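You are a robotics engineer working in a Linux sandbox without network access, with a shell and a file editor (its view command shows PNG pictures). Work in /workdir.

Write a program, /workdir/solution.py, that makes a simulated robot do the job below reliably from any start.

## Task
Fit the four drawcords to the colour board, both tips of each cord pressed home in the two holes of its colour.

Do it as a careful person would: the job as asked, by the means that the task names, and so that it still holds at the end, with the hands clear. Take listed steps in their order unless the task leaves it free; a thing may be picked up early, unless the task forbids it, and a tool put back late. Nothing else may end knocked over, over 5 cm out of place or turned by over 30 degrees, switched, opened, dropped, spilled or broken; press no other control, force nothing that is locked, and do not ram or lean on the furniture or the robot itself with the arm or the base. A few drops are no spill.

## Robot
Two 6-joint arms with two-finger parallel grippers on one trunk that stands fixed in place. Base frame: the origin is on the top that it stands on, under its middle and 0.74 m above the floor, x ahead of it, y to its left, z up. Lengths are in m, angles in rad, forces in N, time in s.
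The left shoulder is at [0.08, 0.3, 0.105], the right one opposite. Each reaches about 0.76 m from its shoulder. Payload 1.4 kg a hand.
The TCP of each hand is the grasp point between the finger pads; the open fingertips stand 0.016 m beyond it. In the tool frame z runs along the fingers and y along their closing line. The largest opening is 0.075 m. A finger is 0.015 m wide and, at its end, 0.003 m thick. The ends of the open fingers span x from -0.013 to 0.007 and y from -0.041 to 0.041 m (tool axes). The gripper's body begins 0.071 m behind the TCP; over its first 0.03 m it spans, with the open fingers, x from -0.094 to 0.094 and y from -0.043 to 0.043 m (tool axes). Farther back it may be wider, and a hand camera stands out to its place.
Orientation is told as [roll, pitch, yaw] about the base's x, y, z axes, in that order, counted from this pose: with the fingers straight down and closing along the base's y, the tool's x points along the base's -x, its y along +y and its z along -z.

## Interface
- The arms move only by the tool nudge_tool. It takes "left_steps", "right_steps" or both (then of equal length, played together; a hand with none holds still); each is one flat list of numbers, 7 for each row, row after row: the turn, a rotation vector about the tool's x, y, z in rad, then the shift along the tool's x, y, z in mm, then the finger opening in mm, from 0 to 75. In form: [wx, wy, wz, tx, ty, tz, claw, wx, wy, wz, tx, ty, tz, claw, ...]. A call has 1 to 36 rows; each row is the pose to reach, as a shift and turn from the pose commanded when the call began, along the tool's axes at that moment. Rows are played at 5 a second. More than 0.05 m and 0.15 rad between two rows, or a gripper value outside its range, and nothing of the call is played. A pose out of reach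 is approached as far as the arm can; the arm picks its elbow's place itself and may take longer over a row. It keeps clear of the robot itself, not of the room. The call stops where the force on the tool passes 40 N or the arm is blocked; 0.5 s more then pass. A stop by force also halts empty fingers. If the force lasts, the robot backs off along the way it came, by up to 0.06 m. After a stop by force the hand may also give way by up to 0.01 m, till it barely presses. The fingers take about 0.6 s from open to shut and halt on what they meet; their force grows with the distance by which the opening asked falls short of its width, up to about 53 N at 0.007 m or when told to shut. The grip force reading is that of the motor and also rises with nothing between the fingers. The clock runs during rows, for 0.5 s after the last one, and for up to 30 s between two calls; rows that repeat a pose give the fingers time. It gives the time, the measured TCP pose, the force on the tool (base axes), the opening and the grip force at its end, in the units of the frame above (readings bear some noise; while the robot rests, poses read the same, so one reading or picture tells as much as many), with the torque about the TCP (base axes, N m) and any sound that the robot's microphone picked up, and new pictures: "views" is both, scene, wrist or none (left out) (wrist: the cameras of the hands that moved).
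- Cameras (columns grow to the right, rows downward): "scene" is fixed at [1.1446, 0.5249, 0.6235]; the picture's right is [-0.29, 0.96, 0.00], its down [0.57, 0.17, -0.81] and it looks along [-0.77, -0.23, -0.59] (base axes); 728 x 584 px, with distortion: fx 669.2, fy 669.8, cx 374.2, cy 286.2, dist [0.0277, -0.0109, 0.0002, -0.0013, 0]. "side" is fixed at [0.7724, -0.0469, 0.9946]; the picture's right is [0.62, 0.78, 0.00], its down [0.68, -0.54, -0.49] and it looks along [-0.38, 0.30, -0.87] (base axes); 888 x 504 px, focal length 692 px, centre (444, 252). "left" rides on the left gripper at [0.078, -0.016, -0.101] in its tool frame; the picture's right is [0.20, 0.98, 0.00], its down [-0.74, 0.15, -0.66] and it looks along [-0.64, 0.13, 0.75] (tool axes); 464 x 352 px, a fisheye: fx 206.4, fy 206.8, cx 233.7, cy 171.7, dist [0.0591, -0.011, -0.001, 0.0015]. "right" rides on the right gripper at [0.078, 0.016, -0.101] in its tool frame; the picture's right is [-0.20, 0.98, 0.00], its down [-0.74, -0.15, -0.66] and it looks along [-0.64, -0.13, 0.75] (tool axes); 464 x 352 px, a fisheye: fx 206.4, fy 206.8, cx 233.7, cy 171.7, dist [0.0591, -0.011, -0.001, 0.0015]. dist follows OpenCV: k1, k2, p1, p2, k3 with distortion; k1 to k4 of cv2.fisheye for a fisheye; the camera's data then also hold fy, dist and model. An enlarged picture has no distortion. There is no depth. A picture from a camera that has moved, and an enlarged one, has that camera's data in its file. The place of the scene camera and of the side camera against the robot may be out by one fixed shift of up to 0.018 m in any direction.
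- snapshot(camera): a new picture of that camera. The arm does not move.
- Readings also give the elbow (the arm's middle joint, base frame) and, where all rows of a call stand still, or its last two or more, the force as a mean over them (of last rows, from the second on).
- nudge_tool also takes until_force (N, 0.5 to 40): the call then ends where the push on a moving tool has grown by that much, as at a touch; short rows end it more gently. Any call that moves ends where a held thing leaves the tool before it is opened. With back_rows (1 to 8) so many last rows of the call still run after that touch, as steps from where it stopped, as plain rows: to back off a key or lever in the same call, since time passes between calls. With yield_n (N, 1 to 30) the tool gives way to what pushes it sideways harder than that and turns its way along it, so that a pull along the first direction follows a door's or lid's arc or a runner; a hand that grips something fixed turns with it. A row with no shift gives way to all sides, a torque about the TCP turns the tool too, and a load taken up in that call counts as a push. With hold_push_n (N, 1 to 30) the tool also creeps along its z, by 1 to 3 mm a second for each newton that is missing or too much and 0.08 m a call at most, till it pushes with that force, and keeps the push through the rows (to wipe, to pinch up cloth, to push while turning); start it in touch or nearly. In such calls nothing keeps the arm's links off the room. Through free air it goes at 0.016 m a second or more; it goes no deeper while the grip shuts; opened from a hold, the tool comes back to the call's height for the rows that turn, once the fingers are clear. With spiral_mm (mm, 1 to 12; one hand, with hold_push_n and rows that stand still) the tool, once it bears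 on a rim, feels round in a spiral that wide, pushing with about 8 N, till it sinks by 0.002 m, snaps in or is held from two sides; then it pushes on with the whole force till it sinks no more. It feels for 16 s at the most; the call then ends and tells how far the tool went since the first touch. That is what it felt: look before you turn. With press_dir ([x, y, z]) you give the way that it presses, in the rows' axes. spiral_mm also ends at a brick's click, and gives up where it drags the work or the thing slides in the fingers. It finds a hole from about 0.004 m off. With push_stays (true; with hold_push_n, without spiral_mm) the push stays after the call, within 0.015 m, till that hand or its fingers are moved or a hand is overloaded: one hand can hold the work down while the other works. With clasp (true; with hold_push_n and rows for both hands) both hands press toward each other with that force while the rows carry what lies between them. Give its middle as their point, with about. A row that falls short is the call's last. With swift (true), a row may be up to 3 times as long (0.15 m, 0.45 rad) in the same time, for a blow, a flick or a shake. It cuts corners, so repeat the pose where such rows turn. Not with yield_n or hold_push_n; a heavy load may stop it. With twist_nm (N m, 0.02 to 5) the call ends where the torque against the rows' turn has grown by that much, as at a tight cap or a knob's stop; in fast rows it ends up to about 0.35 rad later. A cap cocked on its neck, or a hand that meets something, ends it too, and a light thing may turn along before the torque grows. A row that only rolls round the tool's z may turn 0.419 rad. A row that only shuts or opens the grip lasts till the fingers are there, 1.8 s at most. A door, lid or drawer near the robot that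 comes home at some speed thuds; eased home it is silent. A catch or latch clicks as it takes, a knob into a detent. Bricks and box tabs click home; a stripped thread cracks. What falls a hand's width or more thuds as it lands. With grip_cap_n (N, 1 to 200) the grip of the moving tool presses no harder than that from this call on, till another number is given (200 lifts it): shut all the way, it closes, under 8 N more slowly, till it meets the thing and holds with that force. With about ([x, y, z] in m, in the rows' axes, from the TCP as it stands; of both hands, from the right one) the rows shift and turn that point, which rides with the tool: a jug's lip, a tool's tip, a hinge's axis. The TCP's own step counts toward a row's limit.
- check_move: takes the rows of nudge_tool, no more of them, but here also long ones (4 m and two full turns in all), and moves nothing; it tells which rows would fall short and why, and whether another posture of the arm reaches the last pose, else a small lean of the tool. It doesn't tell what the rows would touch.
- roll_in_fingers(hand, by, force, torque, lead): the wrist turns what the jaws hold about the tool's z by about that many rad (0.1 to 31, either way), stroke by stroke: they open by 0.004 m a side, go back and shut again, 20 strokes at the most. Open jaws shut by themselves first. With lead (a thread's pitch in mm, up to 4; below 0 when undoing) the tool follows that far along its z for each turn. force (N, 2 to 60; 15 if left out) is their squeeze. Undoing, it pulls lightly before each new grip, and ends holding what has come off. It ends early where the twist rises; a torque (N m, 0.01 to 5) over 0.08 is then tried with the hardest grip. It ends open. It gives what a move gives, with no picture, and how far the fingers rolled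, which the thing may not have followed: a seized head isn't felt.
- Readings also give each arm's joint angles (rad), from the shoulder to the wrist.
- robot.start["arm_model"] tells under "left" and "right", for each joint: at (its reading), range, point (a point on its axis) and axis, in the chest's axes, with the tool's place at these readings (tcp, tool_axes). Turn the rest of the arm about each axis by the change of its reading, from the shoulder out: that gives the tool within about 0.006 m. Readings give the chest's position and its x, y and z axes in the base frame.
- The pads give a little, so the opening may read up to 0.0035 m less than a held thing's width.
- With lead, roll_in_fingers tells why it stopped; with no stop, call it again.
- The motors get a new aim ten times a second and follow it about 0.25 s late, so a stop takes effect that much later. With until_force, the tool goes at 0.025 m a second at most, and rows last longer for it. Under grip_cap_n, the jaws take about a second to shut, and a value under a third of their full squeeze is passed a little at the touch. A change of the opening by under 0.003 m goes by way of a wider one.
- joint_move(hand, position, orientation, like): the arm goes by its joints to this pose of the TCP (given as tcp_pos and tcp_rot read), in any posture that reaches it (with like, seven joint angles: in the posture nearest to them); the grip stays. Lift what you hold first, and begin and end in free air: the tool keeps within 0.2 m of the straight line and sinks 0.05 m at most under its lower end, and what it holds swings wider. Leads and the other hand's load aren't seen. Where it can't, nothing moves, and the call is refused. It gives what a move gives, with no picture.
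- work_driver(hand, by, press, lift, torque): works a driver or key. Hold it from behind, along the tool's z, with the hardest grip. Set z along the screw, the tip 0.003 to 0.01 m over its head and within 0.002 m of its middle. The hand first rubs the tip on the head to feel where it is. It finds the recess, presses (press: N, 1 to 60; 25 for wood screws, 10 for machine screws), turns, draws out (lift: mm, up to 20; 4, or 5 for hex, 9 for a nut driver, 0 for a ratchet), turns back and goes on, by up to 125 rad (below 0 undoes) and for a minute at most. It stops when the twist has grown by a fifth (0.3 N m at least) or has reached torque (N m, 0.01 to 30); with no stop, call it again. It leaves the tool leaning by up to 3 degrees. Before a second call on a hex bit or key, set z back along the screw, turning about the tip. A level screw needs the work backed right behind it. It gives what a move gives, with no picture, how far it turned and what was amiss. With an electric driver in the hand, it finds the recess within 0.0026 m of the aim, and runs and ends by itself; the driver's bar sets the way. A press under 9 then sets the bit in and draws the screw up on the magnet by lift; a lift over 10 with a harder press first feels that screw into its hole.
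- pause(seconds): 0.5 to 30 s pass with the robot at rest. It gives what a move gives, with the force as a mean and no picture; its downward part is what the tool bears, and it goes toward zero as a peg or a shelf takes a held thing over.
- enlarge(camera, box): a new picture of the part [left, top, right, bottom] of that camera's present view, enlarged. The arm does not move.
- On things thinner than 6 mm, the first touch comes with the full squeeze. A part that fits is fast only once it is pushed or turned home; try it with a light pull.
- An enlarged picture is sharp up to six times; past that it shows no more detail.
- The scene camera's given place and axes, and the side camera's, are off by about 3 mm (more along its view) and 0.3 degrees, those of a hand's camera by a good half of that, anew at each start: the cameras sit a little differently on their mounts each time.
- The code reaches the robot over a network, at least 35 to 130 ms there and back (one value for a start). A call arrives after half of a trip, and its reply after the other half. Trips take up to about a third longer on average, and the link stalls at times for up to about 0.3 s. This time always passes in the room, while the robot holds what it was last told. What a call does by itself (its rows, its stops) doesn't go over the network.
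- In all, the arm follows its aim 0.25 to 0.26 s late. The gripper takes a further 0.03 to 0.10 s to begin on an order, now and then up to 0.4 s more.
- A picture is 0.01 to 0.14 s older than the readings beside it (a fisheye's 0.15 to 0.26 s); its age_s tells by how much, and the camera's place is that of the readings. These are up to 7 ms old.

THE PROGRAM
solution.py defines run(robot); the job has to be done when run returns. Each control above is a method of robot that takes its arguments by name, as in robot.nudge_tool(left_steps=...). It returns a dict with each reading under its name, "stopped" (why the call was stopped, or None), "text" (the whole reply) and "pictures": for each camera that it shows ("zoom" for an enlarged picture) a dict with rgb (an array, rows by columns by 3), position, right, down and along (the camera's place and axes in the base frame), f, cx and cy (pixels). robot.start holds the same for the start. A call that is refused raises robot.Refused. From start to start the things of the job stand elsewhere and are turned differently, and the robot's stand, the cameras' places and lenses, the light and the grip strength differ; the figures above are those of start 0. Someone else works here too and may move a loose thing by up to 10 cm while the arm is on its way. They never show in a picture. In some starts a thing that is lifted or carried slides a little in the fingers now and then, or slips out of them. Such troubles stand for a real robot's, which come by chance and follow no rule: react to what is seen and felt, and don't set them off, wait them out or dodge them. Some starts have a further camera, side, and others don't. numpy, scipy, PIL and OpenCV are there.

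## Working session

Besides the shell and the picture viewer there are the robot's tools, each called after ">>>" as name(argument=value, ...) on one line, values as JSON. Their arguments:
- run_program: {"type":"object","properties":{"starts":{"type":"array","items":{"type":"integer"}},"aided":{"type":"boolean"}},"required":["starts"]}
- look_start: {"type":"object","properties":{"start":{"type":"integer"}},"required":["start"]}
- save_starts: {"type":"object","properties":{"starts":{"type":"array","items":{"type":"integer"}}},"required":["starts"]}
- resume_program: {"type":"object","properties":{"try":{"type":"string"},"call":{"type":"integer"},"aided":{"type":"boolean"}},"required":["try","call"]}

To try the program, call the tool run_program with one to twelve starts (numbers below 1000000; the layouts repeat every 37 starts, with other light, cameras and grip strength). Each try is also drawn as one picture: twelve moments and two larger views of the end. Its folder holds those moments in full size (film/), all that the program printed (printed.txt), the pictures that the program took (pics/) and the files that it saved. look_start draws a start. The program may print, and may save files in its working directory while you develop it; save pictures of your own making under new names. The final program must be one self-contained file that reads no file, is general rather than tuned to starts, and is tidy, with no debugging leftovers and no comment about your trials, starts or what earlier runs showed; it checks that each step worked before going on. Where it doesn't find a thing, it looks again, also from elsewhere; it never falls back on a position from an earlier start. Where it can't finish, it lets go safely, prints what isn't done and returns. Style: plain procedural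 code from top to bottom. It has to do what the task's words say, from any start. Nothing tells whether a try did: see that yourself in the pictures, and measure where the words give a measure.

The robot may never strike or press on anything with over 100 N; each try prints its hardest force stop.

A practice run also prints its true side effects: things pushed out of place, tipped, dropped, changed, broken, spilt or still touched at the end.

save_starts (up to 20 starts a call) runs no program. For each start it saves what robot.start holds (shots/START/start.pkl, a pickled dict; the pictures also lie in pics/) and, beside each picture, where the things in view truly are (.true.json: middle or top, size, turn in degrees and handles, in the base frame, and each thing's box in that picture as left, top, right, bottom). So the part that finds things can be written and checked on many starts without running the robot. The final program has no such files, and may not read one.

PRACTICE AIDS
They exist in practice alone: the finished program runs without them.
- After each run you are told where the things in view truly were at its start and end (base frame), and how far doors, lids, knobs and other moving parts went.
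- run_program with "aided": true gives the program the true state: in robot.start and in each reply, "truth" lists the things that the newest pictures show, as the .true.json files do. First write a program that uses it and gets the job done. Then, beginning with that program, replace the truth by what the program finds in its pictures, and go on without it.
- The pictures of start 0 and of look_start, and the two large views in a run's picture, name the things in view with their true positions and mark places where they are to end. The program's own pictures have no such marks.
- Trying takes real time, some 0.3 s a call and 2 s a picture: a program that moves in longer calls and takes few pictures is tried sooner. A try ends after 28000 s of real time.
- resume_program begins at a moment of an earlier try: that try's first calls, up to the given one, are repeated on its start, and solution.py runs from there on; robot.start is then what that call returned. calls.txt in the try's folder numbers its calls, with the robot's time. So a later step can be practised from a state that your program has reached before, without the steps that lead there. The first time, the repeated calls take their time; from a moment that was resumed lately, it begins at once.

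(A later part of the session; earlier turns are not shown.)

```bash
cd /workdir; cat src/p1_head.py src/p2_arm.py src/p3_cam.py
```

```text
"""Fit four drawcords to the colour board with the left arm.

Places are given in the board's frame: origin on the table under the board's middle, x along the
row of colours, z up. Lengths are in m, angles in rad unless a name says otherwise.
"""
from functools import lru_cache
from types import SimpleNamespace

import cv2
import numpy as np
from scipy.ndimage import map_coordinates, maximum_filter
from scipy.optimize import least_squares
from scipy.spatial import ConvexHull, cKDTree
from scipy.spatial.transform import Rotation

UP = np.array([0., 0., 1.])
DEG = np.pi / 180

# The board: holes 2k and 2k + 1 belong to colour k.
COLOURS = ['green', 'red', 'blue', 'orange']
BOARD_HALF = np.array([.104, .079])
BOARD_TOP = .022
HOLES = np.array([[x, y, BOARD_TOP] for x in (-.075, -.025, .025, .075) for y in (-.045, .045)])
RING = .013

# A cord's tip, measured from its middle along its axis toward the pin.
PIN_END = .016
SHOULDER = .007
PROFILE = np.array([[SHOULDER, .0061], [-.008, .0063], [-.013, .0053], [-.016, .0036]])
BODY_MIDDLE = -.004
TIP_RADIUS, CORD_RADIUS = .006, .002
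CORD_LENGTH = .265
# How far from its seated tip a cord's other tip is laid to wait, and the height from which a held cord hangs free.
LANE, HANGING = .21, .23

# The chart of the table, and the height taken for anything else that stands on it.
MAP_HALF, MAP_STEP, TALL = .6, .003, .13

# The arm: how far each joint trails its command (rad), and its stiffness (N m/rad).
JOINTS = [0, 1, 3, 4, 5, 6]
LAG = np.array([.0045, .012, .010, .012, .009, .010])
STIFFNESS = np.array([80., 80., 80., 20., 10., 10.])
# Left unused at each end of a joint's range, to stay over the table and out of the stretched postures.
RANGE_INSET = np.array([[1.85, -1.85], [.95, -.02], [.56, -.5], [.02, -.02], [.25, -.25], [.02, -.02]])

# A finger's outline in tool x and z, with its thickness there.
FINGER = np.array([[10, -55, 24], [9, -25, 13], [8, -8, 6], [7, 5, 4], [7, 16, 3], [-5, 16, 3], [-13, 8, 4], [-26, -4, 7],
                   [-40, -17, 10], [-60, -32, 14], [-75, -41, 16], [-88, -48, 18]]) / 1000
# The box round the hand in which distances to it are tabled.
HAND_BOX, HAND_STEP = np.array([[-.14, -.1, -.27], [.14, .1, .05]]), .003
PAD = np.array([.001, 0, .010])
OPEN, WIDE = .024, .032
# How far the hand gives when the pin is pressed lightly on the board.
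GIVE = .0015

S = SimpleNamespace()


# ---------------------------------------------------------------- geometry

def unit(v):
    return v / np.maximum(np.linalg.norm(v, axis=-1, keepdims=True), 1e-12)


def apply(R, v):
    return (R @ np.asarray(v)[..., None])[..., 0]


def rotation(vector):
    return Rotation.from_rotvec(vector).as_matrix()


def rotvec(R):
    return Rotation.from_matrix(R).as_rotvec()


def turn(axis, angle):
    K = np.cross(np.eye(3), axis)
    angle = np.asarray(angle)[..., None, None]
    return np.eye(3) + np.sin(angle) * K + (1 - np.cos(angle)) * (K @ K)


def heading(azimuth):
    return np.stack([np.cos(azimuth), np.sin(azimuth), np.zeros_like(azimuth)], -1)


def leaning(azimuth, lean):
    """Tool axes with the fingers leaning toward an azimuth: camera below if lean > 0, else on top."""
    return turn(UP, azimuth + np.pi * (np.asarray(lean) < 0)) @ turn([0, 1, 0], -np.asarray(lean)) @ np.diag([-1., 1, -1])


def laying(azimuth, slant):
    """Tool axes that lay a tip, held at this slant, flat with its pin toward an azimuth."""
    return turn(UP, azimuth + np.pi * (slant < 0)) @ turn([0, 1, 0], slant - np.copysign(np.pi / 2, slant)) @ np.diag([-1., 1, -1])


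def bow(start, corner, end):
    """Places along a curve that sets out toward a corner and comes in from it."""
    t = np.linspace(0, 1, 11)[1:, None]
    return (1 - t) ** 2 * start + 2 * t * (1 - t) * corner + t ** 2 * end


def combinations(*values):
    return [g.ravel() for g in np.meshgrid(*values, indexing='ij')]


# ---------------------------------------------------------------- the arm's model

def chain(q):
    """TCP, tool axes, joint axes and joint places in the base frame."""
    R, shift, axes, points = np.eye(3), np.zeros(3), [], []
    for i in range(6):
        axes.append(R @ S.axis[i])
        points.append(R @ S.point[i] + shift)
        Q = turn(S.axis[i], q[..., i] - S.at[i])
        shift = shift + apply(R, S.point[i] - Q @ S.point[i])
        R = R @ Q
    return R @ S.tcp + shift, R @ S.tool, axes, points


def jacobian(q, place):
    _, _, axes, points = chain(q)
    return np.vstack([np.cross(axes, place - np.array(points)).T, np.array(axes).T])


def load_arm(start):
    """Take the arm's model, restated at the posture where its axes lie along the base's."""
    model = start['arm_model']['left']
    chest = np.array(start['chest position'])
    S.at = np.array(model['at'])[JOINTS]
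    S.range = np.array(model['range'])[JOINTS] + RANGE_INSET
    S.axis, S.point = unit(np.array(model['axis'])[JOINTS]), np.array(model['point'])[JOINTS] + chest
    S.tcp = np.array(model['tcp']) + chest
    S.tool = Rotation.from_matrix(np.array(model['tool_axes']).T).as_matrix()
    square = np.array([0, S.at[1], S.at[2], S.at[3] + np.arcsin(S.axis[4, 2]), np.pi / 2, 0])
    S.tcp, S.tool, S.axis, S.point = map(np.array, chain(square))
    S.at = square
    S.q = np.array(start['left_joint angles'])[JOINTS]
    S.command, S.slack, S.reply = S.q.copy(), 0., start
    picture = start['pictures']['left']
    tool = Rotation.from_euler('xyz', start['left_tcp_rot']).as_matrix() @ np.diag([-1., 1, -1])
    S.mount = (picture['position'] - np.array(start['left_tcp_pos'])) @ tool, tool.T @ camera_axes(picture)


def errors(x=None):
    """The calibration, by name."""
    x = S.calibration if x is None else x
    return SimpleNamespace(offset=x[:6], origin=S.board[:3] + x[6:9], axes=rotation(x[9:12]) @ turn(UP, S.board[3]),
                           camera_shift=x[12:15], camera_turn=x[15:18], backlash=x[18] * np.eye(6)[0])


def tool_pose(q, slack=0., x=None):
    """The true TCP and tool axes at these motor angles."""
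    e = errors(x)
    p, R, _, _ = chain(q + e.offset + np.asarray(slack)[..., None] * e.backlash)
    return (p - e.origin) @ e.axes, e.axes.T @ R


def camera_pose(q, slack=0., x=None):
    e = errors(x)
    p, R = tool_pose(q, slack, x)
    return p + R @ (S.mount[0] + e.camera_shift), R @ rotation(e.camera_turn) @ S.mount[1]


def hand():
    return tool_pose(S.q, S.slack)


def motor_angles(p, R):
    """Motor angles for true tool poses; a place out of reach leaves the elbow past its range."""
    e = errors()
    M = e.axes @ R @ S.tool.T
    wrist = np.array([S.point[5, 0], S.point[0, 1], S.point[4, 2]])
    W = p @ e.axes.T + e.origin + M @ (wrist - S.tcp) - S.point[0]
    swing = np.arctan2(W[..., 1], W[..., 0])
    M = turn(UP, -swing) @ M
    pitch = np.arctan2(M[..., 0, 2], M[..., 2, 2])
    yaw = -np.arcsin(np.clip(M[..., 1, 2], -1, 1))
    roll = np.arctan2(M[..., 1, 0], M[..., 1, 1])
    foot, upper, fore, last = np.diff([*S.point[:4], wrist], axis=0) @ [1, 0, 1j]
    goal = np.hypot(W[..., 0], W[..., 1]) + 1j * W[..., 2] - foot - last * np.exp(-1j * pitch)
    cosine = (abs(goal) ** 2 - abs(upper) ** 2 - abs(fore) ** 2) / (2 * abs(upper * fore))
    elbow = np.angle(fore / upper) + np.arccos(np.clip(cosine, -1, 1))
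    shoulder = np.angle((upper + fore * np.exp(-1j * elbow)) / goal)
    q = np.stack([-swing, shoulder, elbow - np.maximum(cosine - 1, 0), pitch - shoulder - elbow, yaw, roll], -1)
    return q + S.at - e.offset


def spare(q):
    """The least angle that any joint has left before the end of its useful range."""
    return np.minimum(q - S.range[:, 0], S.range[:, 1] - q).min(-1)


def outward(place):
    """The azimuth in which a place lies from the arm's foot."""
    e = errors()
    d = place - (S.point[0] - e.origin) @ e.axes
    return np.arctan2(d[..., 1], d[..., 0])


# ---------------------------------------------------------------- cameras

def camera_axes(picture):
    return Rotation.from_matrix(np.stack([picture['right'], picture['down'], picture['along']], 1)).as_matrix()


def project(view, P):
    """Pixels (column, row) of places."""
    X = (P - view['position']) @ view['axes']
    if view.get('model') == 'fisheye':
        r = np.maximum(np.hypot(X[..., 0], X[..., 1]), 1e-9)
        t = np.arctan2(r, X[..., 2])
        scale = t * np.polyval([*view['dist'][::-1], 1], t * t) / r
        x, y = X[..., 0] * scale, X[..., 1] * scale
    else:
        depth = np.maximum(X[..., 2], 1e-3)
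        x, y = np.clip(X[..., 0] / depth, -1.5, 1.5), np.clip(X[..., 1] / depth, -1.5, 1.5)
        if 'dist' in view:
            k1, k2, p1, p2, k3 = view['dist']
            r2 = x * x + y * y
            g = np.polyval([k3, k2, k1, 1], r2)
            x, y = x * g + 2 * p1 * x * y + p2 * (r2 + 2 * x * x), y * g + p1 * (r2 + 2 * y * y) + 2 * p2 * x * y
    return np.stack([view['cx'] + view['f'] * x, view['cy'] + view.get('fy', view['f']) * y], -1)


def rays(view, pixels):
    xy = (pixels - [view['cx'], view['cy']]) / [view['f'], view.get('fy', view['f'])]
    if view.get('model') == 'fisheye':
        t = bent = np.linalg.norm(xy, axis=1)
        for _ in range(12):
            t = bent / np.polyval([*view['dist'][::-1], 1], t * t)
        return np.c_[unit(xy) * np.sin(t)[:, None], np.cos(t)] @ view['axes'].T
    if 'dist' in view:
        xy = cv2.undistortPoints(xy[:, None], np.eye(3), np.array(view['dist'], float))[:, 0]
    return unit(np.c_[xy, np.ones(len(xy))]) @ view['axes'].T


def sample(image, pixels, order=1):
    return map_coordinates(image, [pixels[..., 1], pixels[..., 0]], order=order)


def make_view(picture, position, axes, balance=None):
    """A picture with its camera's true pose, and each pixel labelled 1 to 4 by colour or marked as pale."""
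    rgb = picture['rgb'].astype(np.float32)
    if balance is None:
        high, low = rgb.max(2), rgb.min(2)
        plain = (high < 250) & (high - low <= .35 * high)
        white = np.median(rgb[plain & (high >= np.percentile(high[plain], 65))], 0)
        balance = (np.array([1.04, 1, .93]) / white).astype(np.float32)
    h, s, v = cv2.split(cv2.cvtColor(rgb * balance, cv2.COLOR_RGB2HSV))
    label = np.zeros(h.shape, np.uint8)
    label[(h > 85) & (h < 170) & (s > .25) & (v > .1)] = 1
    label[((h > 335) | (h < 10)) & (s > .4) & (v > .15)] = 2
    label[(h > 195) & (h < 255) & (s > .3) & (v > .12)] = 3
    label[(h >= 10) & (h < 42) & (s > np.interp(h, [22, 29], [.43, .6])) & (v > .25)] = 4
    label[(label == 4) & maximum_filter(label == 2, 5)] = 0
    pale = (s < np.where((h > 25) & (h < 80), .33, .2)) & (v > .5)
    return dict(picture, position=position, axes=axes, balance=balance, label=label, pale=pale)


def enlarged(view, place, radius):
    """An enlarged view of what lies within a radius of a place, or None if it is out of the picture."""
    rows, columns = view['label'].shape
    u = project(view, place)
    half = np.clip(view['f'] * radius / np.linalg.norm(place - view['position']), columns / 12, rows / 2 - 1)
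    if not (0 < u[0] < columns and 0 < u[1] < rows):
        return None
    u = np.clip(u, half, [columns - half, rows - half])
    box = [int(u[0] - half), int(u[1] - half), int(u[0] + half), int(u[1] + half)]
    zoom = S.robot.enlarge(camera=view['camera'], box=box)['pictures']['zoom']
    axes = view['axes'] @ camera_axes(view).T @ camera_axes(zoom)
    doubt = view.get('doubt', 0) + .005 * max(np.linalg.norm(place) - .1, 0) * (2 if view['camera'] == 'left' else .6)
    zoom = make_view(dict(zoom, camera=view['camera'], doubt=doubt), view['position'], axes, view['balance'])
    return zoom if view['camera'] == 'left' else without_arm(zoom)


def without_arm(view):
    """A view in which the arm's white links do not pass for bare ground."""
    e = errors()
    joints = (np.array(chain(S.q + e.offset)[3][:4]) - e.origin) @ e.axes
    hidden = np.zeros(view['pale'].shape, np.uint8)
    for place in np.linspace(joints[:-1], joints[1:], 12).reshape(-1, 3):
        radius = .055 * view['f'] / np.linalg.norm(place - view['position'])
        cv2.circle(hidden, project(view, place).astype(int).tolist(), int(radius), 1, -1)
    return dict(view, pale=view['pale'] & (hidden == 0))
```

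```bash
cd /workdir; cat src/p4_board.py src/p5_move.py
```

```text
# ---------------------------------------------------------------- the board and the calibration

def ring_scores(view, places, step):
    """For each colour, how like a ring of the board the surroundings of each place on a grid are."""
    label = sample(view['label'], project(view, places), 0)
    n = int(.02 / step)
    r = np.hypot(*np.mgrid[-n:n + 1, -n:n + 1]) * step
    inner, outer = r < RING - .001, (r > RING + .002) & (r < .0205)
    kernel = (inner / inner.sum() - outer / outer.sum()).astype(np.float32)
    return [cv2.filter2D((label == k + 1).astype(np.float32), -1, kernel) for k in range(4)]


def search_board(picture):
    """The board's place and turn in the base frame by one picture's own camera data, and a score up to 8."""
    step = .004
    X, Y = np.meshgrid(np.arange(0, .9, step), np.arange(-.3, .9, step), indexing='ij')
    view = make_view(picture, picture['position'], camera_axes(picture))
    scores = ring_scores(view, np.stack([X, Y, X * 0 + BOARD_TOP], -1), step)
    scores = [cv2.GaussianBlur(maximum_filter(s, 3), (3, 3), 0) for s in scores]
    best = 0, None
    for yaw in np.arange(0, 360, 3) * DEG:
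        shifts = np.rint(HOLES @ turn(UP, yaw).T / step).astype(int)
        total = sum(np.roll(scores[k // 2], -shifts[k, :2], (0, 1)) for k in range(8))
        i = total.argmax()
        if total.flat[i] > best[0]:
            best = total.flat[i], np.array([X.flat[i], Y.flat[i], 0, yaw])
    return best


def ring_edges(view, reach):
    """Pixels where a ring's rim meets the white of the board, and the hole of each."""
    radii = RING + np.linspace(-reach, reach, 25)
    spokes = heading(np.arange(40) * np.pi / 20)[:, None] * radii[:, None]
    u = project(view, HOLES[:, None, None] + spokes)
    label, pale = sample(view['label'], u, 0), sample(view['pale'], u, 0)
    white = sample(view['rgb'].min(2).astype(np.float32), u)
    pixels, holes = [], []
    for k, j in zip(*np.nonzero(pale[..., -1])):
        inside = np.nonzero(label[k, j] == k // 2 + 1)[0]
        if len(inside) < 3 or inside[-1] > 20:
            continue
        w = white[k, j]
        low, high = np.median(w[inside]), w[inside[-1]:].max()
        i = inside[0] + np.argmax(w[inside[0]:] > (low + high) / 2)
        if high > 1.6 * low and w[-1] > .8 * high and i > 0 and w[i] > w[i - 1]:
            share = ((low + high) / 2 - w[i - 1]) / (w[i] - w[i - 1])
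            pixels.append(u[k, j, i - 1] * (1 - share) + u[k, j, i] * share)
            holes.append(k)
    return np.array(pixels), np.array(holes, int)


def fit_to_board(view, shift, angle):
    """The camera's pose that puts the rings where the view shows them, or None.

    shift and angle tell how far the view's own pose may be out.
    """
    def moved(x):
        return dict(view, position=view['position'] + x[:3], axes=rotation(x[3:6]) @ view['axes'])

    def misses(x, directions, holes):
        position, directions = view['position'] + x[:3], directions @ rotation(x[3:6]).T
        distance = (BOARD_TOP - position[2]) / directions[:, 2]
        return position + directions * distance[:, None] - HOLES[holes], distance

    def prior(x):
        return np.r_[x[:3] / shift, x[3:6] / angle, x[6] / .5]

    def rim_misses(x):
        miss, distance = misses(x, directions, holes)
        return np.r_[((np.linalg.norm(miss, axis=1) - RING) * view['f'] / distance - x[6]) / .3, prior(x)]

    x = np.zeros(7)
    if shift > .005:
        X, Y = np.meshgrid(*[np.arange(-.14, .14, .002)] * 2)
        places = np.stack([X, Y, X * 0 + BOARD_TOP], -1)
        scores = ring_scores(view, places, .002)
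        near = [scores[k // 2] * (np.linalg.norm(places - HOLES[k], axis=2) < .04) for k in range(8)]
        holes = [k for k in range(8) if near[k].max() > .5]
        if len(holes) < 3:
            return None
        directions = unit(places.reshape(-1, 3)[[near[k].argmax() for k in holes]] - view['position'])
        x = least_squares(lambda x: np.r_[misses(x, directions, holes)[0].ravel() / .0015, prior(x)],
                          x, loss='soft_l1', x_scale=.01).x
    for reach in (.006, .004):
        pixels, holes = ring_edges(moved(x), reach)
        if len(holes) < 30:
            return None
        directions = rays(view, pixels)
        fit = least_squares(rim_misses, x, loss='cauchy', x_scale=.01)
        x = fit.x
    good = abs(rim_misses(x)[:-7]) < 2.5
    if (np.bincount(holes[good], minlength=8) > 10).sum() < 3 or good.mean() < .6:
        return None
    return dict(moved(x), covariance=np.linalg.inv(fit.jac.T @ fit.jac)[:6, :6])


def calibrate():
    """Fit the joints' offsets, the board's pose and the camera's mount to all sights of the board.

    Gives how far each sight is from that fit, in standard deviations.
    """
    spread = np.r_[.01, .02, .02, [.06] * 3, [.03] * 3, .003, .003, .05, [.002] * 3, [.004] * 3, .004]
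    q, slack, positions, axes, weights = map(np.array, zip(*S.sights))

    def misfit(x):
        p, R = camera_pose(q, slack, x)
        miss = np.c_[p - positions, rotvec(R @ axes.transpose(0, 2, 1))]
        return np.r_[x / spread, apply(weights, miss).ravel()]

    fit = least_squares(misfit, S.calibration, x_scale=.01, loss='soft_l1', f_scale=2)
    S.calibration = fit.x
    return np.linalg.norm(fit.fun[len(spread):].reshape(-1, 6), axis=1)


def hand_view(rough=False):
    """A view from the hand's camera. Where it shows the board, it refines the calibration and S.error.

    S.error is how far the TCP truly lies from where the calibration puts it in this posture.
    """
    if (abs(S.command - S.q) > 2.5 * LAG).any():
        play([], rest=3)
    picture = dict(S.robot.snapshot(camera='left')['pictures']['left'], camera='left')
    view = make_view(picture, *camera_pose(S.q, S.slack))
    fitted = fit_to_board(view, *((.02, .1) if rough else (.004, .02)))
    S.error = np.zeros(3)
    if fitted is None:
        return dict(view, doubt=.002)
    covariance = fitted['covariance']
    if all(abs(sight[0] - S.q).max() > .05 for sight in S.sights):
        weight = np.linalg.cholesky(np.linalg.inv(.3 * covariance + np.diag([.0004] * 3 + [.002] * 3) ** 2)).T
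        S.sights.append((S.q, S.slack, fitted['position'], fitted['axes'], weight))
        calibrate()
    position, axes = camera_pose(S.q, S.slack)
    model = np.diag([.001] * 3 + [.003] * 3) ** 2
    x = model @ np.linalg.solve(model + covariance, np.r_[fitted['position'] - position, rotvec(fitted['axes'] @ axes.T)])
    S.error = x[:3] + np.cross(x[3:], hand()[0] - position)
    return dict(view, position=position + x[:3], axes=rotation(x[3:]) @ axes, doubt=.0005)


def fixed_views():
    """New views from the fixed cameras; each is placed by the board as soon as it shows enough of it."""
    for camera in ('scene', 'side'):
        if camera not in S.robot.start['pictures']:
            continue
        picture = dict(S.robot.snapshot(camera=camera)['pictures'][camera], camera=camera, doubt=.0005)
        if camera in S.fixed:
            S.fixed[camera] = make_view(picture, S.fixed[camera]['position'], S.fixed[camera]['axes'])
            continue
        axes = turn(UP, S.board[3])
        view = make_view(picture, (picture['position'] - S.board[:3]) @ axes, axes.T @ camera_axes(picture))
        view = fit_to_board(view, .03, .03)
        zoom = view and enlarged(view, UP * BOARD_TOP, .11)
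        fitted = zoom and fit_to_board(zoom, .005, .005)
        if fitted and np.trace(fitted['covariance'][3:, 3:]) < .003 ** 2:
            S.fixed[camera] = dict(view, position=fitted['position'], axes=fitted['axes'] @ zoom['axes'].T @ view['axes'])
    return list(S.fixed.values())


# ---------------------------------------------------------------- the table and what stands on it

def table_grid():
    X, Y = np.meshgrid(*[np.arange(-MAP_HALF, MAP_HALF, MAP_STEP)] * 2, indexing='ij')
    return np.stack([X, Y, X * 0], -1)


def cell(chart, places):
    i = np.clip(np.rint((places[..., :2] + MAP_HALF) / MAP_STEP).astype(int), 0, len(chart) - 1)
    return chart[i[..., 0], i[..., 1]]


def distance_to(mask):
    return cv2.distanceTransform((~mask).astype(np.uint8), cv2.DIST_L2, 5) * MAP_STEP


def surface(places):
    return BOARD_TOP * (abs(places[..., :2]) < BOARD_HALF).all(-1)


def chart_table(views):
    """Chart the heights to keep above: whatever is not seen to be bare table counts as tall."""
    places = table_grid()
    board = (abs(places[..., :2]) < BOARD_HALF + .003).all(-1)
    around = (abs(places[..., :2]) < BOARD_HALF + .1).all(-1) & ~board
    bare = brown = 0
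    for view in views:
        u = project(view, places)
        rgb = np.stack([sample(cv2.blur(view['rgb'][..., i], (2, 2)), u, 0) for i in range(3)], -1) + 1.
        known = around & sample(view['pale'], u, 0)
        if known.sum() > 500:
            ratio = np.log(rgb / np.median(rgb[known], 0))
            bare = bare + ((abs(ratio.mean(2)) < .3) & (np.ptp(ratio, axis=2) < .12))
            brown = brown + ((ratio.mean(2) > -.9) & (ratio[..., 0] - ratio[..., 2] > .25) & (sample(view['label'], u, 0) == 0))
    free = (bare >= 2) & (bare > brown) | board
    solid = distance_to(distance_to(free) > .022) <= .022
    solid = distance_to(distance_to(solid) > .04) > .04
    S.open_table = distance_to(solid) - distance_to(~solid)
    S.heights = np.where(S.open_table < .012, TALL, BOARD_TOP * board)


def hand_parts(opening):
    """Points on each finger, the gripper's body, the wrist, the camera and its bracket, in tool axes."""
    fingers = [np.array([[x, side * (opening / 2 + share * thick), z] for x, z, thick in FINGER for share in (0, 1)]) for side in (-1, 1)]
    body = np.stack(combinations([-.094, -.06, -.025, .008], [-.04, 0, .04], [-.066, -.101]), 1)
    rim = heading(np.arange(8) * np.pi / 4)
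    wrist = np.concatenate([rim * radius + [-.044, 0, z] for radius, z in ((.035, -.11), (.04, -.15), (.055, -.18), (.055, -.22))])
    cube = np.stack(combinations([-.0125, .0125], [-.0125, .0125], [-.019, .004]), 1) @ S.mount[1].T + S.mount[0]
    bracket = np.concatenate([np.linspace([.01, 0, -.14], cube.mean(0), 3) + corner for corner in .005 * np.r_[np.eye(3), -np.eye(3)]])
    return [*fingers, body, wrist, cube, bracket]


@lru_cache
def hand_distances(opening):
    """A table of the distance to the hand, negative inside it."""
    grid = np.stack(np.meshgrid(*[np.arange(*ends, HAND_STEP) for ends in HAND_BOX.T], indexing='ij'), -1)
    table = np.full(grid.shape[:3], .03)
    for part in hand_parts(opening):
        faces = np.unique(ConvexHull(part).equations.round(5), axis=0)
        near = ((grid > part.min(0) - .03) & (grid < part.max(0) + .03)).all(-1)
        boxed = np.linalg.norm(grid[near] - np.clip(grid[near], part.min(0), part.max(0)), axis=1)
        table[near] = np.minimum(table[near], np.maximum((grid[near] @ faces[:, :3].T + faces[:, 3]).max(1), np.where(boxed, boxed, -1)))
    return table


def guess_shape(colour):
    """Until a cord that was let go on the board is traced, take it to fill all the arches that it may form."""
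    t = np.linspace(0, np.pi, 15)[:, None]
    start = HOLES[2 * colour + 1] + UP * .02
    ends = [[0, -.09, 0]] if 2 * colour in S.seated else [[-.03, .06, 0], [.02, .08, 0], [.07, .06, 0], [.05, 0, 0]]
    S.shapes[colour] = np.concatenate([start + np.multiply(end, .5 - np.cos(t) / 2) + [lean, 0, .46 * CORD_LENGTH] * np.sin(t)
                                       for end in ends for lean in (-.02, .02)])


def clearances(p, R, opening, but=None, hanging=0.):
    """For tool poses: the gap to everything rigid (the fingertips may touch), and that to the cords on the board, up to 3 cm."""
    local = np.concatenate(hand_parts(opening))
    points = p[:, None] + local @ R.transpose(0, 2, 1)
    gaps = points[..., 2] - cell(S.heights, points)
    rigid = np.where(local[:, 2] > .007, gaps + .02 * (gaps > -.002), gaps).min(1)
    table = hand_distances(opening)

    def gap_to(places):
        i = np.rint(((places - p[:, None]) @ R - HAND_BOX[0]) / HAND_STEP).astype(int)
        return table[tuple(np.moveaxis(np.clip(i, 0, np.array(table.shape) - 1), -1, 0))].min(1)

    for k in S.seated:
        rigid = np.minimum(rigid, gap_to(HOLES[k] + UP * np.array([[.004], [.011], [.018]])) - TIP_RADIUS)
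    cords = np.concatenate([np.full((1, 3), 9.)] + [points for colour, points in S.shapes.items() if colour != but])
    soft = gap_to(cords)
    if hanging:
        below = p[:, None] - UP * np.linspace(0, hanging, 8)[:, None] + R[:, None, :, 0] * [.06, .06, 0]
        soft = np.minimum(soft, cKDTree(cords).query(below)[0].min(1) - .01)
    return rigid, soft


# ---------------------------------------------------------------- moving

def note(reply):
    S.reply, S.q = reply, np.array(reply['left_joint angles'])[JOINTS]
    S.slack = np.tanh((S.command[0] - S.q[0]) / .003)
    heard = ' '.join(line for line in reply['text'].split('\n') if line.startswith('heard'))
    S.snapped = S.snapped or 'snap' in heard or 'click' in heard
    S.popped = S.popped or 'pop' in heard


def play(waypoints, pace=1., rest=2):
    """Command the motors through these angles and rest there. Tells whether the arm went all the way."""
    path, last = [], S.command
    for q in waypoints:
        p, R, _, _ = chain(np.linspace(last, q, 9))
        rows = max(8 * np.linalg.norm(np.diff(p, axis=0), axis=1).max() / .04,
                   8 * np.linalg.norm(rotvec(R[1:] @ R[:-1].transpose(0, 2, 1)), axis=1).max() / .135,
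                   abs(q - last).max() / .15)
        path += list(np.linspace(last, q, int(rows / pace) + 2)[1:])
        last = q
    path += [last] * rest
    for i in range(0, len(path), 36):
        part = np.array(path[i:i + 36])
        p0, R0, _, _ = chain(S.command)
        p, R, _, _ = chain(part)
        rows = np.c_[rotvec(R0.T @ R), (p - p0) @ R0 * 1000, np.full(len(part), S.opening * 1000)]
        S.command = part[-1]
        note(S.robot.nudge_tool(left_steps=rows.ravel().tolist()))
        if S.reply['stopped'] or 'out of reach' in S.reply['text']:
            S.command, S.adrift = S.q, True
            return False
    return True


def go(waypoints, pace=1., rest=2):
    """Bring the motors through these angles, leading each by as much as it trails in that direction."""
    commands, last, command = [], S.q, S.command
    for q in waypoints:
        S.step = q - last
        command = np.where(abs(S.step) > .0012, q + np.where(S.step > 0, S.lag[0], S.lag[1]), command + S.step)
        commands.append(command)
        last = q
    arrived = play(commands, pace, rest)
    if S.adrift and hand()[0][2] > .05:
        resync()
    return arrived


def straight(p, R, pace=.5, rest=2):
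    p0, R0 = hand()
    t = np.linspace(0, 1, int(np.linalg.norm(p - p0) / .02) + 2)[1:, None]
    return go(within_range(motor_angles(p0 + (p - p0) * t, rotation(rotvec(R @ R0.T) * t) @ R0)), pace, rest)


def glide(places, goal, pace=.5):
    """Take the TCP through places while the wrist's joints turn evenly to their angles in a goal."""
    q = np.linspace(S.q, goal, len(places) + 1)[1:]
    for _ in range(20):
        q[:, :3] = (q[:, :3] + motor_angles(places, tool_pose(q)[1])[:, :3]) / 2
    return go(within_range(q), pace, 0)


def creep(p, R):
    """Move slowly through free air, and learn from it how far the joints trail here. Gives what is left of the way."""
    sure = not S.adrift
    if straight(p, R, .4) and sure:
        moved = np.array([S.step > .004, S.step < -.004])
        surprise = ((np.clip(S.command - S.q, -2.5 * LAG, 2.5 * LAG) - S.lag) * moved).sum(0)
        S.lag += surprise * np.where(moved, .7, .35)
    return p - hand()[0]


def within_range(q):
    return np.clip(q, *S.range.T)


def resync():
    """After a stop the commanded pose is unknown; a move by joints to where the arm stands sets it anew."""
    p, R, _, _ = chain(S.q)
    try:
        reply = S.robot.joint_move(hand='left', position=p.tolist(), like=S.reply['left_joint angles'],
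                                   orientation=Rotation.from_matrix(R @ np.diag([-1., 1, -1])).as_euler('xyz').tolist())
    except S.robot.Refused:
        return
    S.command, S.adrift = S.q, bool(reply['stopped'])
    note(reply)


def travel(goal, hanging=0., but=None, pace=1.):
    """Go to these motor angles by the lowest way that clears everything, with a cord hanging below if any."""
    (a, b), R = tool_pose(np.array([S.q, goal]))
    routes = [np.linspace(a, b, 4)[1:3]]
    routes += [np.array([[a[0] - back, y, a[2]], [b[0] - back, y, b[2]]]) for y in (a[1], b[1], -.16, .16) for back in (0, .05)]
    routes += [np.array([[x, a[1], a[2]], [x, b[1], b[2]]]) for x in (-.15, -.07, .21)]
    options = []
    for level in (0, .1, .14, .18, .22, .26, .3):
        ends = within_range(motor_angles(np.maximum([a, b], [-9, -9, level]), R))
        direct = np.linspace(*ends, 4)[1:3]
        detours = [within_range(motor_angles(np.maximum(corners, [-9, -9, level]), tool_pose(direct)[1])) for corners in routes]
        for bends in [direct] + (detours if level else []):
            vias = [S.q, ends[0], *bends, ends[1], goal]
            path = np.concatenate([np.linspace(*leg, n)[1:] for *leg, n in zip(vias, vias[1:], (5, 9, 9, 9, 5))])[:-1]
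            places, axes = tool_pose(path)
            rigid, soft = clearances(places, axes, S.opening, but, hanging)
            steps = np.linalg.norm(np.diff(places[:, :2], axis=0), axis=1)
            dragging = np.maximum(hanging - places[1:, 2], 0) * steps
            cost = 10 * np.maximum(.02 - rigid, 0).sum() + 3 * np.maximum(.025 - soft, 0).sum() + 30 * dragging.sum()
            options.append((cost + .1 * level + .1 * steps.sum() + .02 * (bends is not direct), vias))
    vias = min(options, key=lambda option: option[0])[1]
    kept = [q for last, q in zip(vias, vias[1:-1]) if min(abs(q - last).max(), abs(q - goal).max()) > .02]
    return go(kept + [goal], pace, 3)


def set_fingers(opening):
    S.opening = opening
    play([], rest=4)
    return S.reply['left_opening']
```

```bash
cd /workdir; cat src/p6_tips.py src/p7_start.py; cat dev/log.py; cat dev/tr.sh dev/sub.py
```

```text
# ---------------------------------------------------------------- finding tips

def outlines():
    """A tip's outline, shrunk and grown a little, for each whole degree between its axis and the sight line."""
    slant = np.arange(91)[:, None, None] * DEG
    normal = np.arange(72)[:, None] * 5 * DEG
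    along = (PROFILE[:, 0] - BODY_MIDDLE) * np.sin(slant) * np.cos(normal)
    support = (along + PROFILE[:, 1] * np.hypot(np.cos(slant) * np.cos(normal), np.sin(normal))).max(2)
    around = np.arange(-14, 15) * np.interp(slant, [20 * DEG, 40 * DEG], [360 / 29, 11]) * DEG
    facing = np.maximum(np.cos(normal - around), 1e-6)
    radii = [((support[..., None] + offset) / facing).min(1) for offset in (-.0009, .0009)]
    return [r[..., None] * heading(around[:, 0])[..., :2] for r in radii]


INSIDE, OUTSIDE = outlines()


def colour_mask(view, colour, printed=0.):
    """Where the view shows this colour. The marks printed on the board count only so much, seated tips not at all."""
    a, b = HOLES[2 * colour], HOLES[2 * colour + 1]
    rim = heading(np.arange(24) * 15 * DEG) * (RING + .001)
    bar = np.array([.0022, 0, 0])
    shapes = [(shape, printed) for shape in (a + rim, b + rim, np.array([a + bar, b + bar, b - bar, a - bar]))]
    shapes += [(np.r_[HOLES[k] + rim / 2, HOLES[k] + rim * .45 + UP * .023], 0) for k in S.seated if k // 2 == colour]
    weight = np.ones(view['label'].shape, np.float32)
    for shape, value in shapes:
        cv2.fillPoly(weight, [cv2.convexHull(np.rint(project(view, shape) * 8).astype(np.int32))], value, shift=3)
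    return weight * (view['label'] == colour + 1)


def blurred(view, image, place, width):
    sigma = max(.4, width * view['f'] / np.linalg.norm(place - view['position']))
    return cv2.GaussianBlur(image.astype(np.float32), (0, 0), sigma)


def silhouette(view, images, centres, axes):
    """For poses of a tip: the share of its outline with its colour inside, with its colour outside, and with bare ground inside."""
    middle = centres + BODY_MIDDLE * axes
    sight = unit(middle - view['position'])
    across = unit(np.cross(sight, axes))
    plane = np.stack([np.cross(across, sight), across], 1)
    slant = np.rint(np.arccos(np.minimum(abs((sight * axes).sum(1)), 1)) / DEG).astype(int)
    stub = centres[:, None] + axes[:, None] * np.array([[-.0185], [-.02], [-.022]])
    inside = project(view, np.concatenate([middle[:, None] + INSIDE[slant] @ plane, stub], 1))
    outside = project(view, middle[:, None] + OUTSIDE[slant] @ plane)
    return np.array([sample(image, pixels).mean(1) for image, pixels in zip(images, (inside, outside, inside))])


def ground_gap(centres, axes):
    """How far tips in these poses are above the table or the board; a pin may be in a hole."""
    flat = np.sqrt(np.maximum(1 - axes[..., 2] ** 2, 0))
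    gaps = [centres[..., 2] + along * axes[..., 2] - radius * flat - surface(centres + along * axes)
            for along, radius in ((PIN_END - .001, .002), (SHOULDER, .006), (-.008, .006), (-.016, .0036))]
    pins = centres + (PIN_END - .004) * axes
    in_hole = np.linalg.norm(pins[..., None, :2] - HOLES[:, :2], axis=-1).min(-1) < .003
    gaps[0] = np.where(in_hole, np.maximum(gaps[0], 0), gaps[0])
    return np.min(gaps, 0)


def resting(centres, axes):
    """A cost for tips that float or sink in, and for any whose pin points up."""
    gap = ground_gap(centres, axes)
    return .1 * np.log1p((gap / np.where(gap < 0, .001, .004)) ** 2) + .3 * np.maximum(axes[:, 2] - .1, 0)


def lying_flat(centres, axes):
    return resting(centres, axes) + .02 * np.log1p((axes[:, 2] / .15) ** 2)


def dangling(centres, axes):
    """A cost for tips whose pins do not point down."""
    return .3 * (1 + axes[:, 2])


def near_to(centre, axis, shift=.003, angle=.15):
    """A cost for tips that are far from a given pose."""
    return lambda centres, axes: .03 * (np.log1p((((centres - centre) / shift) ** 2).sum(1)) + (((axes - axis) / angle) ** 2).sum(1))


def fit_tip(views, colour, centre, axis, prior):
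    """The pose of a tip near a place that suits the views best, by a shrinking random search.

    Each view may be out by about its 'doubt'; that shift is searched for as well.
    """
    random = np.random.default_rng(0)
    images = [[blurred(view, mask, centre, .0006) for mask in (colour_mask(view, colour, .4), colour_mask(view, colour), view['pale'])]
              for view in views]
    shifts, weights = np.zeros((len(views), 3)), np.array([-.3, 1, 1])
    axes = unit(random.normal(size=(600, 3)))
    if axis is None:
        axes[::2] = unit(axes[::2] * [1, 1, 0])
        centres = centre - BODY_MIDDLE * axes
    else:
        centres = centre + .002 * random.normal(size=(600, 3)) + axis * random.uniform(-.012, .012, (600, 1))
        axes = unit(axis + .15 * random.random((600, 1)) * axes)
    for step in np.geomspace(1.5, .05, 20):
        shares = np.array([silhouette(view, masks, centres + shift, axes) for view, masks, shift in zip(views, images, shifts)])
        cost = weights @ shares.sum(0) + prior(centres, axes)
        best = np.argsort(cost)[:12]
        right, spill, bare = shares[..., best[0]].T
        tip = SimpleNamespace(colour=colour, radius=TIP_RADIUS, centre=centres[best[0]], axis=axes[best[0]], cost=cost[best[0]],
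                              proof=right - spill - bare, bare=bare, views=views, shifts=shifts)
        for i, view in enumerate(views if step < .8 and len(views) > 1 else []):
            tries = shifts[i] + np.linspace(0, .7 * view['doubt'], 40)[:, None] * random.normal(size=(40, 3))
            misfit = weights @ silhouette(view, images[i], tip.centre + tries, np.tile(tip.axis, (40, 1)))
            shifts[i] = tries[np.argmin(misfit + .03 * ((tries / view['doubt']) ** 2).sum(1))]
        middles, axes = (centres + BODY_MIDDLE * axes)[best], axes[best]
        parent = random.integers(len(best), size=240)
        size = step * random.uniform(.2, 1, (240, 1))
        flip = np.where(random.random((240, 1)) < .2 * (axis is None), -1, 1)
        axes = np.r_[axes, unit(flip * axes[parent] + .25 * size * random.normal(size=(240, 3)))]
        centres = np.r_[middles, middles[parent] + .002 * size * random.normal(size=(240, 3))] - BODY_MIDDLE * axes
    return tip


def convincing(tip):
    return tip.proof.max() > .48 and tip.bare.max() < .35


def seen_in_depth(tip):
    """Whether two views show the tip from directions far enough apart to fix its pose."""
    sights = np.array([unit(view['position'] - tip.centre) for view, proof in zip(tip.views, tip.proof) if proof > .33])
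    return len(sights) > 1 and (sights @ sights.T).min() < np.cos(25 * DEG)


def find_tips(views, colour, places, prior):
    """Loose tips of a colour whose bodies lie at or near some of these places, the clearest first."""
    for k in S.seated:
        places = places[np.linalg.norm(places - HOLES[k] - UP * .012, axis=1) > .013]
    if not views or not len(places):
        return []
    middle, score, tips = np.median(places, 0), 0, []
    for view in views:
        solid = blurred(view, colour_mask(view, colour, .3) - .3 * view['pale'], middle, .003)
        score = score + sample(solid - .6 * blurred(view, colour_mask(view, colour), middle, .011), project(view, places))
    places, score = places[score > .25], score[score > .25]
    for _ in range(6):
        if not len(score):
            break
        place = places[score.argmax()]
        tip = fit_tip(views, colour, place, None, prior)
        if convincing(tip) and all(np.linalg.norm(tip.centre - t.centre) > .011 for t in tips):
            tips.append(tip)
        keep = np.linalg.norm(places - place, axis=1) > .016
        places, score = places[keep], score[keep]
    return sorted(tips, key=lambda t: t.cost)


# ---------------------------------------------------------------- getting to know the place

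def find_board():
    """Search the fixed cameras' pictures for the board; lift and swing the arm aside if it is hidden."""
    for swing in (0, .7, -.7):
        if swing:
            play([within_range(np.array([swing, -.1, 1.6, 1., np.pi / 2, 0]))])
        cameras = [c for c in ('scene', 'side', 'left') if c in S.robot.start['pictures']]
        for camera in cameras:
            score, S.board = search_board(S.robot.snapshot(camera=camera)['pictures'][camera])
            if score > 4.5:
                return True
    return False


def survey():
    """Look at the board from all round, which calibrates the arm, and chart the table from those views."""
    p, R = hand()
    go([within_range(motor_angles(p + UP * .06, turn(R[:, 1], -.3) @ R))], rest=0)
    sights = []
    for ahead, aside, height, azimuth, lean in ((-.03, 0, .17, 0, 15), (-.08, -.13, .17, -45, 15), (-.03, 0, .14, 65, -50),
                                                (.06, 0, .14, 65, -35), (.05, .05, .14, 5, 20), (.03, .1, .16, -50, -50),
                                                (-.03, .01, .14, -75, -50), (.05, -.05, .13, -45, 25), (-.1, 0, .2, 0, 35)):
        out = outward(np.zeros(3))
        pose = turn(UP, out) @ [ahead, aside, height], leaning(out + azimuth * DEG, lean * DEG)
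        go([within_range(motor_angles(*pose))], rest=4)
        sights.append((hand_view(rough=True), S.q, S.slack))
        if len(sights) == 2:
            views = fixed_views()
    while len(S.sights) > 5 and calibrate().max() > 7:
        del S.sights[calibrate().argmax()]
    D_say('survey', len(S.sights), calibrate().round(1), mm(S.calibration))  #D
    for view, q, slack in sights:
        position, axes = camera_pose(q, slack)
        views.append(dict(view, position=position, axes=axes))
    chart_table(views + fixed_views())
    return len(S.sights) >= 5


def begin(robot):
    S.robot, S.opening, S.adrift, S.snapped, S.popped = robot, OPEN, False, False, False
    S.calibration, S.sights, S.fixed, S.seated = np.zeros(19), [], {}, set()
    S.lag, S.error = np.array([LAG, -LAG]), np.zeros(3)
    S.lying, S.shapes, S.failed, S.cleared = [np.zeros((0, 3))] * 4, {}, [], []
    load_arm(robot.start)



import pickle,time,traceback
np.set_printoptions(precision=4,suppress=True,linewidth=200)
class Capped(Exception): pass
CAP=750
LOG=[];VIEWS=[];PANELS=[];SHOTS=[];STATES=[]
class Spy:
    def __init__(s,r,side=True):
        s.r=r;s.start=dict(r.start);s.Refused=r.Refused;s.n=0;s.truth={};s.pics=0;s.side='side' in r.start['pictures']
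        if not side: s.start['pictures']={k:v for k,v in r.start['pictures'].items() if k!='side'}
    def __getattr__(s,n):
        f=getattr(s.r,n)
        def g(**k):
            if s.n>=CAP: raise Capped()
            r=f(**k);s.n+=1;s.last=r;s.pics+=len(r.get('pictures') or ())
            if r.get('truth'):
                for c in COLOURS:
                    t=[np.r_[toboard(t['centre'])*1000,t.get('tilt',-1)] for t in r['truth'] if t['name']==c+' cord tip']
                    if t: s.truth[c]=t
            return r
        return g
_play=play
def play(w,pace=1.,rest=2):
    q0=S.q;c0=S.command;ok=_play(w,pace,rest);r=S.reply
    LOG.append(dict(kind='move',n=S.robot.n,q0=q0,c0=c0,q=S.q,c=S.command,F=r['left_force'],T=r['left_torque'],t=r['time_s'],o=r['left_opening']))
    x=[l for l in r['text'].split('\n') if l and not l.startswith(('left_','right_','chest','time','left joints','stops so far'))]
    if x or not ok: say('   !',S.robot.n,r['time_s'],r['stopped'],[l[:200] for l in x])
    return ok
TRACE=open('trace.txt','w')
def say(*a): print(*a,file=TRACE,flush=True)
def keep(v,tag=''):
    if v is None: return
    w=dict({k:x for k,x in v.items() if k not in('label','pale')},tag=tag,q=S.q,slack=S.slack,n=S.robot.n,seated=set(S.seated))
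    w['rgb']=cv2.imencode('.jpg',v['rgb'],[1,95,cv2.IMWRITE_JPEG_SAMPLING_FACTOR,cv2.IMWRITE_JPEG_SAMPLING_FACTOR_444])[1];VIEWS.append(w);return v
def dump(name='log.pkl'):
    fx={c:{k:x for k,x in v.items() if k not in('label','pale','rgb')} for c,v in S.fixed.items()}
    pickle.dump(dict(log=LOG,views=VIEWS,states=STATES,S=dict({k:v for k,v in vars(S).items() if k not in('robot','reply')},fixed=fx)),open(name,'wb'))
def toboard(c): return (np.array(c)-[.4375,.339,0])@turn(UP,np.pi/4)
def mm(x): return np.round(np.array(x)*1000,1).tolist()
def crop(v,im,P,r=.022,n=260):
    u=project(v,P);h=r*v['f']/np.linalg.norm(P-v['position']);M=np.array([[n/2/h,0,n/2-u[0]*n/2/h],[0,n/2/h,n/2-u[1]*n/2/h]])
    return cv2.warpAffine(im,M,(n,n)),M
def panel(v,t,sh,txt,n=160,r=.03):
    im,M=crop(v,v['rgb'],t.centre,r,n);c=t.centre+sh
    mid=c+BODY_MIDDLE*t.axis;s=unit(mid-v['position']);ac=unit(np.cross(s,t.axis));pl=np.stack([np.cross(ac,s),ac]);sl=int(round(np.arccos(min(1,abs(s@t.axis)))/DEG))
    for u in project(v,mid+(INSIDE[sl]+OUTSIDE[sl])/2@pl): cv2.circle(im,tuple(np.rint(M@np.r_[u,1]).astype(int)),1,(255,255,0),-1)
    cv2.circle(im,tuple(np.rint(M@np.r_[project(v,c+PIN_END*t.axis),1]).astype(int)),2,(255,0,255),-1)
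    cv2.putText(im,txt,(2,12),0,.38,(0,0,0),3);cv2.putText(im,txt,(2,12),0,.38,(255,255,255),1)
    return im[:,:,::-1].copy()
def terr(t):
    T=S.robot.truth.get(COLOURS[t.colour])
    if not T: return ''
    g=min(T,key=lambda g:np.linalg.norm(g[:3]-t.centre*1000));return f" e{np.round(t.centre*1000-g[:3]).astype(int).tolist()}/{g[3]:.0f}"
def D_say(*a): say(f"[{S.robot.n} {S.reply['time_s']:.0f}s]",*a)
def D_tips(tag,views,tips,extra=None):
    out=[]
    for t in tips[:2]:
        out.append(f"{COLOURS[t.colour][0]}{np.round(t.centre*1000).astype(int).tolist()} az{np.arctan2(t.axis[1],t.axis[0])/DEG:.0f} tilt{np.arccos(-t.axis[2])/DEG:.0f} p{np.round(t.proof,2)} b{t.bare.max():.2f}"+terr(t))
    if extra:
        h,p,R=extra;t=tips[0];a=t.axis@R;out.append(f"was {mm(h.centre)} {np.arctan2(-h.axis[0],h.axis[2])/DEG:.0f} now {mm((t.centre-p)@R)} {np.arctan2(-a[0],a[2])/DEG:.0f} {np.arcsin(a[1])/DEG:.0f}")
    D_say(tag,len(tips),' | '.join(out),[np.round(g).astype(int).tolist() for g in S.robot.truth.get(COLOURS[S.cur],[])] if not tips else '')
    if not tag.startswith('check') or tag=='check 0':
        for v in views: keep(v,tag)
    for t in tips[:1 if tag!='examine' else 2]:
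        for v,sh in zip(views,t.shifts): PANELS.append(panel(v,t,sh,f"{S.robot.n} {tag} {v['camera']}"))
def D_state(tag,p): D_say(tag,mm(hand()[0]-p),'F',S.reply['left_force'],'open',S.reply['left_opening'])
def D_pin(tag,held,hole): D_say(tag,mm(pin_place(held)-HOLES[hole]),'F',S.reply['left_force'])
def D_shot(tag,P=(0,0,.06),r=.16):
    if not SHOOT: return
    for v in list(S.fixed.values())[:SHOOT]:
        z=enlarged(v,np.array(P),r)
        if z: im,_=crop(z,z['rgb'],np.array(P),r,360);cv2.putText(im,f"{S.robot.n} {tag}",(2,14),0,.5,(0,0,0),1);SHOTS.append(im[:,:,::-1].copy())
def D_chart():
    STATES.append(dict(n=S.robot.n,lying=list(S.lying),seated=set(S.seated),q=S.q))
    D_say('chart',[len(x) for x in S.lying],[int(lies_on_board(c)) for c in range(4)])
def sheet(ims,cols,name,per):
    for k in range(0,len(ims),per):
        x=ims[k:k+per];x=x+[x[0]*0]*(-len(x)%cols);cv2.imwrite(f'{name}{k//per}.jpg',np.vstack([np.hstack(x[i:i+cols]) for i in range(0,len(x),cols)]))
def finish():
    sheet(PANELS,12,'fits',96);sheet(SHOTS,5,'shots',20);dump()
    print('calls',S.robot.n,'pictures',S.robot.pics,'cpu',round(time.process_time()),'side' if 'side' in S.fixed else 'no side',sorted(S.seated))
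_fit_cord=fit_cord
def fit_cord(c):
    S.cur=c;D_say('=====',COLOURS[c]);_fit_cord(c);D_say('seated',sorted(S.seated))
_run=run
def run(robot):
    try: _run(Spy(robot,WITH_SIDE(robot)))
    except Capped: print('capped')
    except BaseException: traceback.print_exc(file=TRACE);TRACE.flush();raise
    finally: finish()
def D_shapes(views):
    STATES.append(dict(n=S.robot.n,shapes=dict(S.shapes),seated=set(S.seated),q=S.q,lying=list(S.lying)))
    D_say('shapes',{c:(len(P),np.round(P.min(0)*1000).astype(int).tolist(),np.round(P.max(0)*1000).astype(int).tolist()) for c,P in S.shapes.items() if c==S.cur})
    for v in views: keep(v,'wide')
    if not S.shapes: return
    for v in (views[0],views[2]):
        P=np.array([HOLES[2*S.cur][0]*.5+.02,.04,.06]);im,M=crop(v,v['rgb'],P,.15,360)
        for u in project(v,np.concatenate(list(S.shapes.values()))): cv2.circle(im,tuple(np.rint(M@np.r_[u,1]).astype(int)),1,(255,0,255),-1)
        cv2.putText(im,f"{S.robot.n} traced",(2,14),0,.5,(0,0,0),1);SHOTS.append(im[:,:,::-1].copy())
#!/bin/bash
# short trace
grep -v "\] press \|\] aim \|\] chart\|\] seating\|\] shut\|\] touch\|heard: snap" /workdir/runs/$1/trace.txt | sed 's/ | .*was/ was/; s/\] in hand 1 [^ ]* [^ ]* [^ ]* az[^ ]*/] hand/; s/\.0\b//g; s/, /,/g; s/  */ /g' | cut -c1-${2:-130}
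def sub(p,a,b):
    p='/workdir/src/'+p;s=open(p).read();assert s.count(a)==1,(p,a,s.count(a));open(p,'w').write(s.replace(a,b))
def cut(p,a,b,new):
    p='/workdir/src/'+p;s=open(p).read();assert s.count(a)==1,(p,a,s.count(a));i=s.index(a);j=s.index(b,i) if b else len(s);open(p,'w').write(s[:i]+new+s[j:])
```

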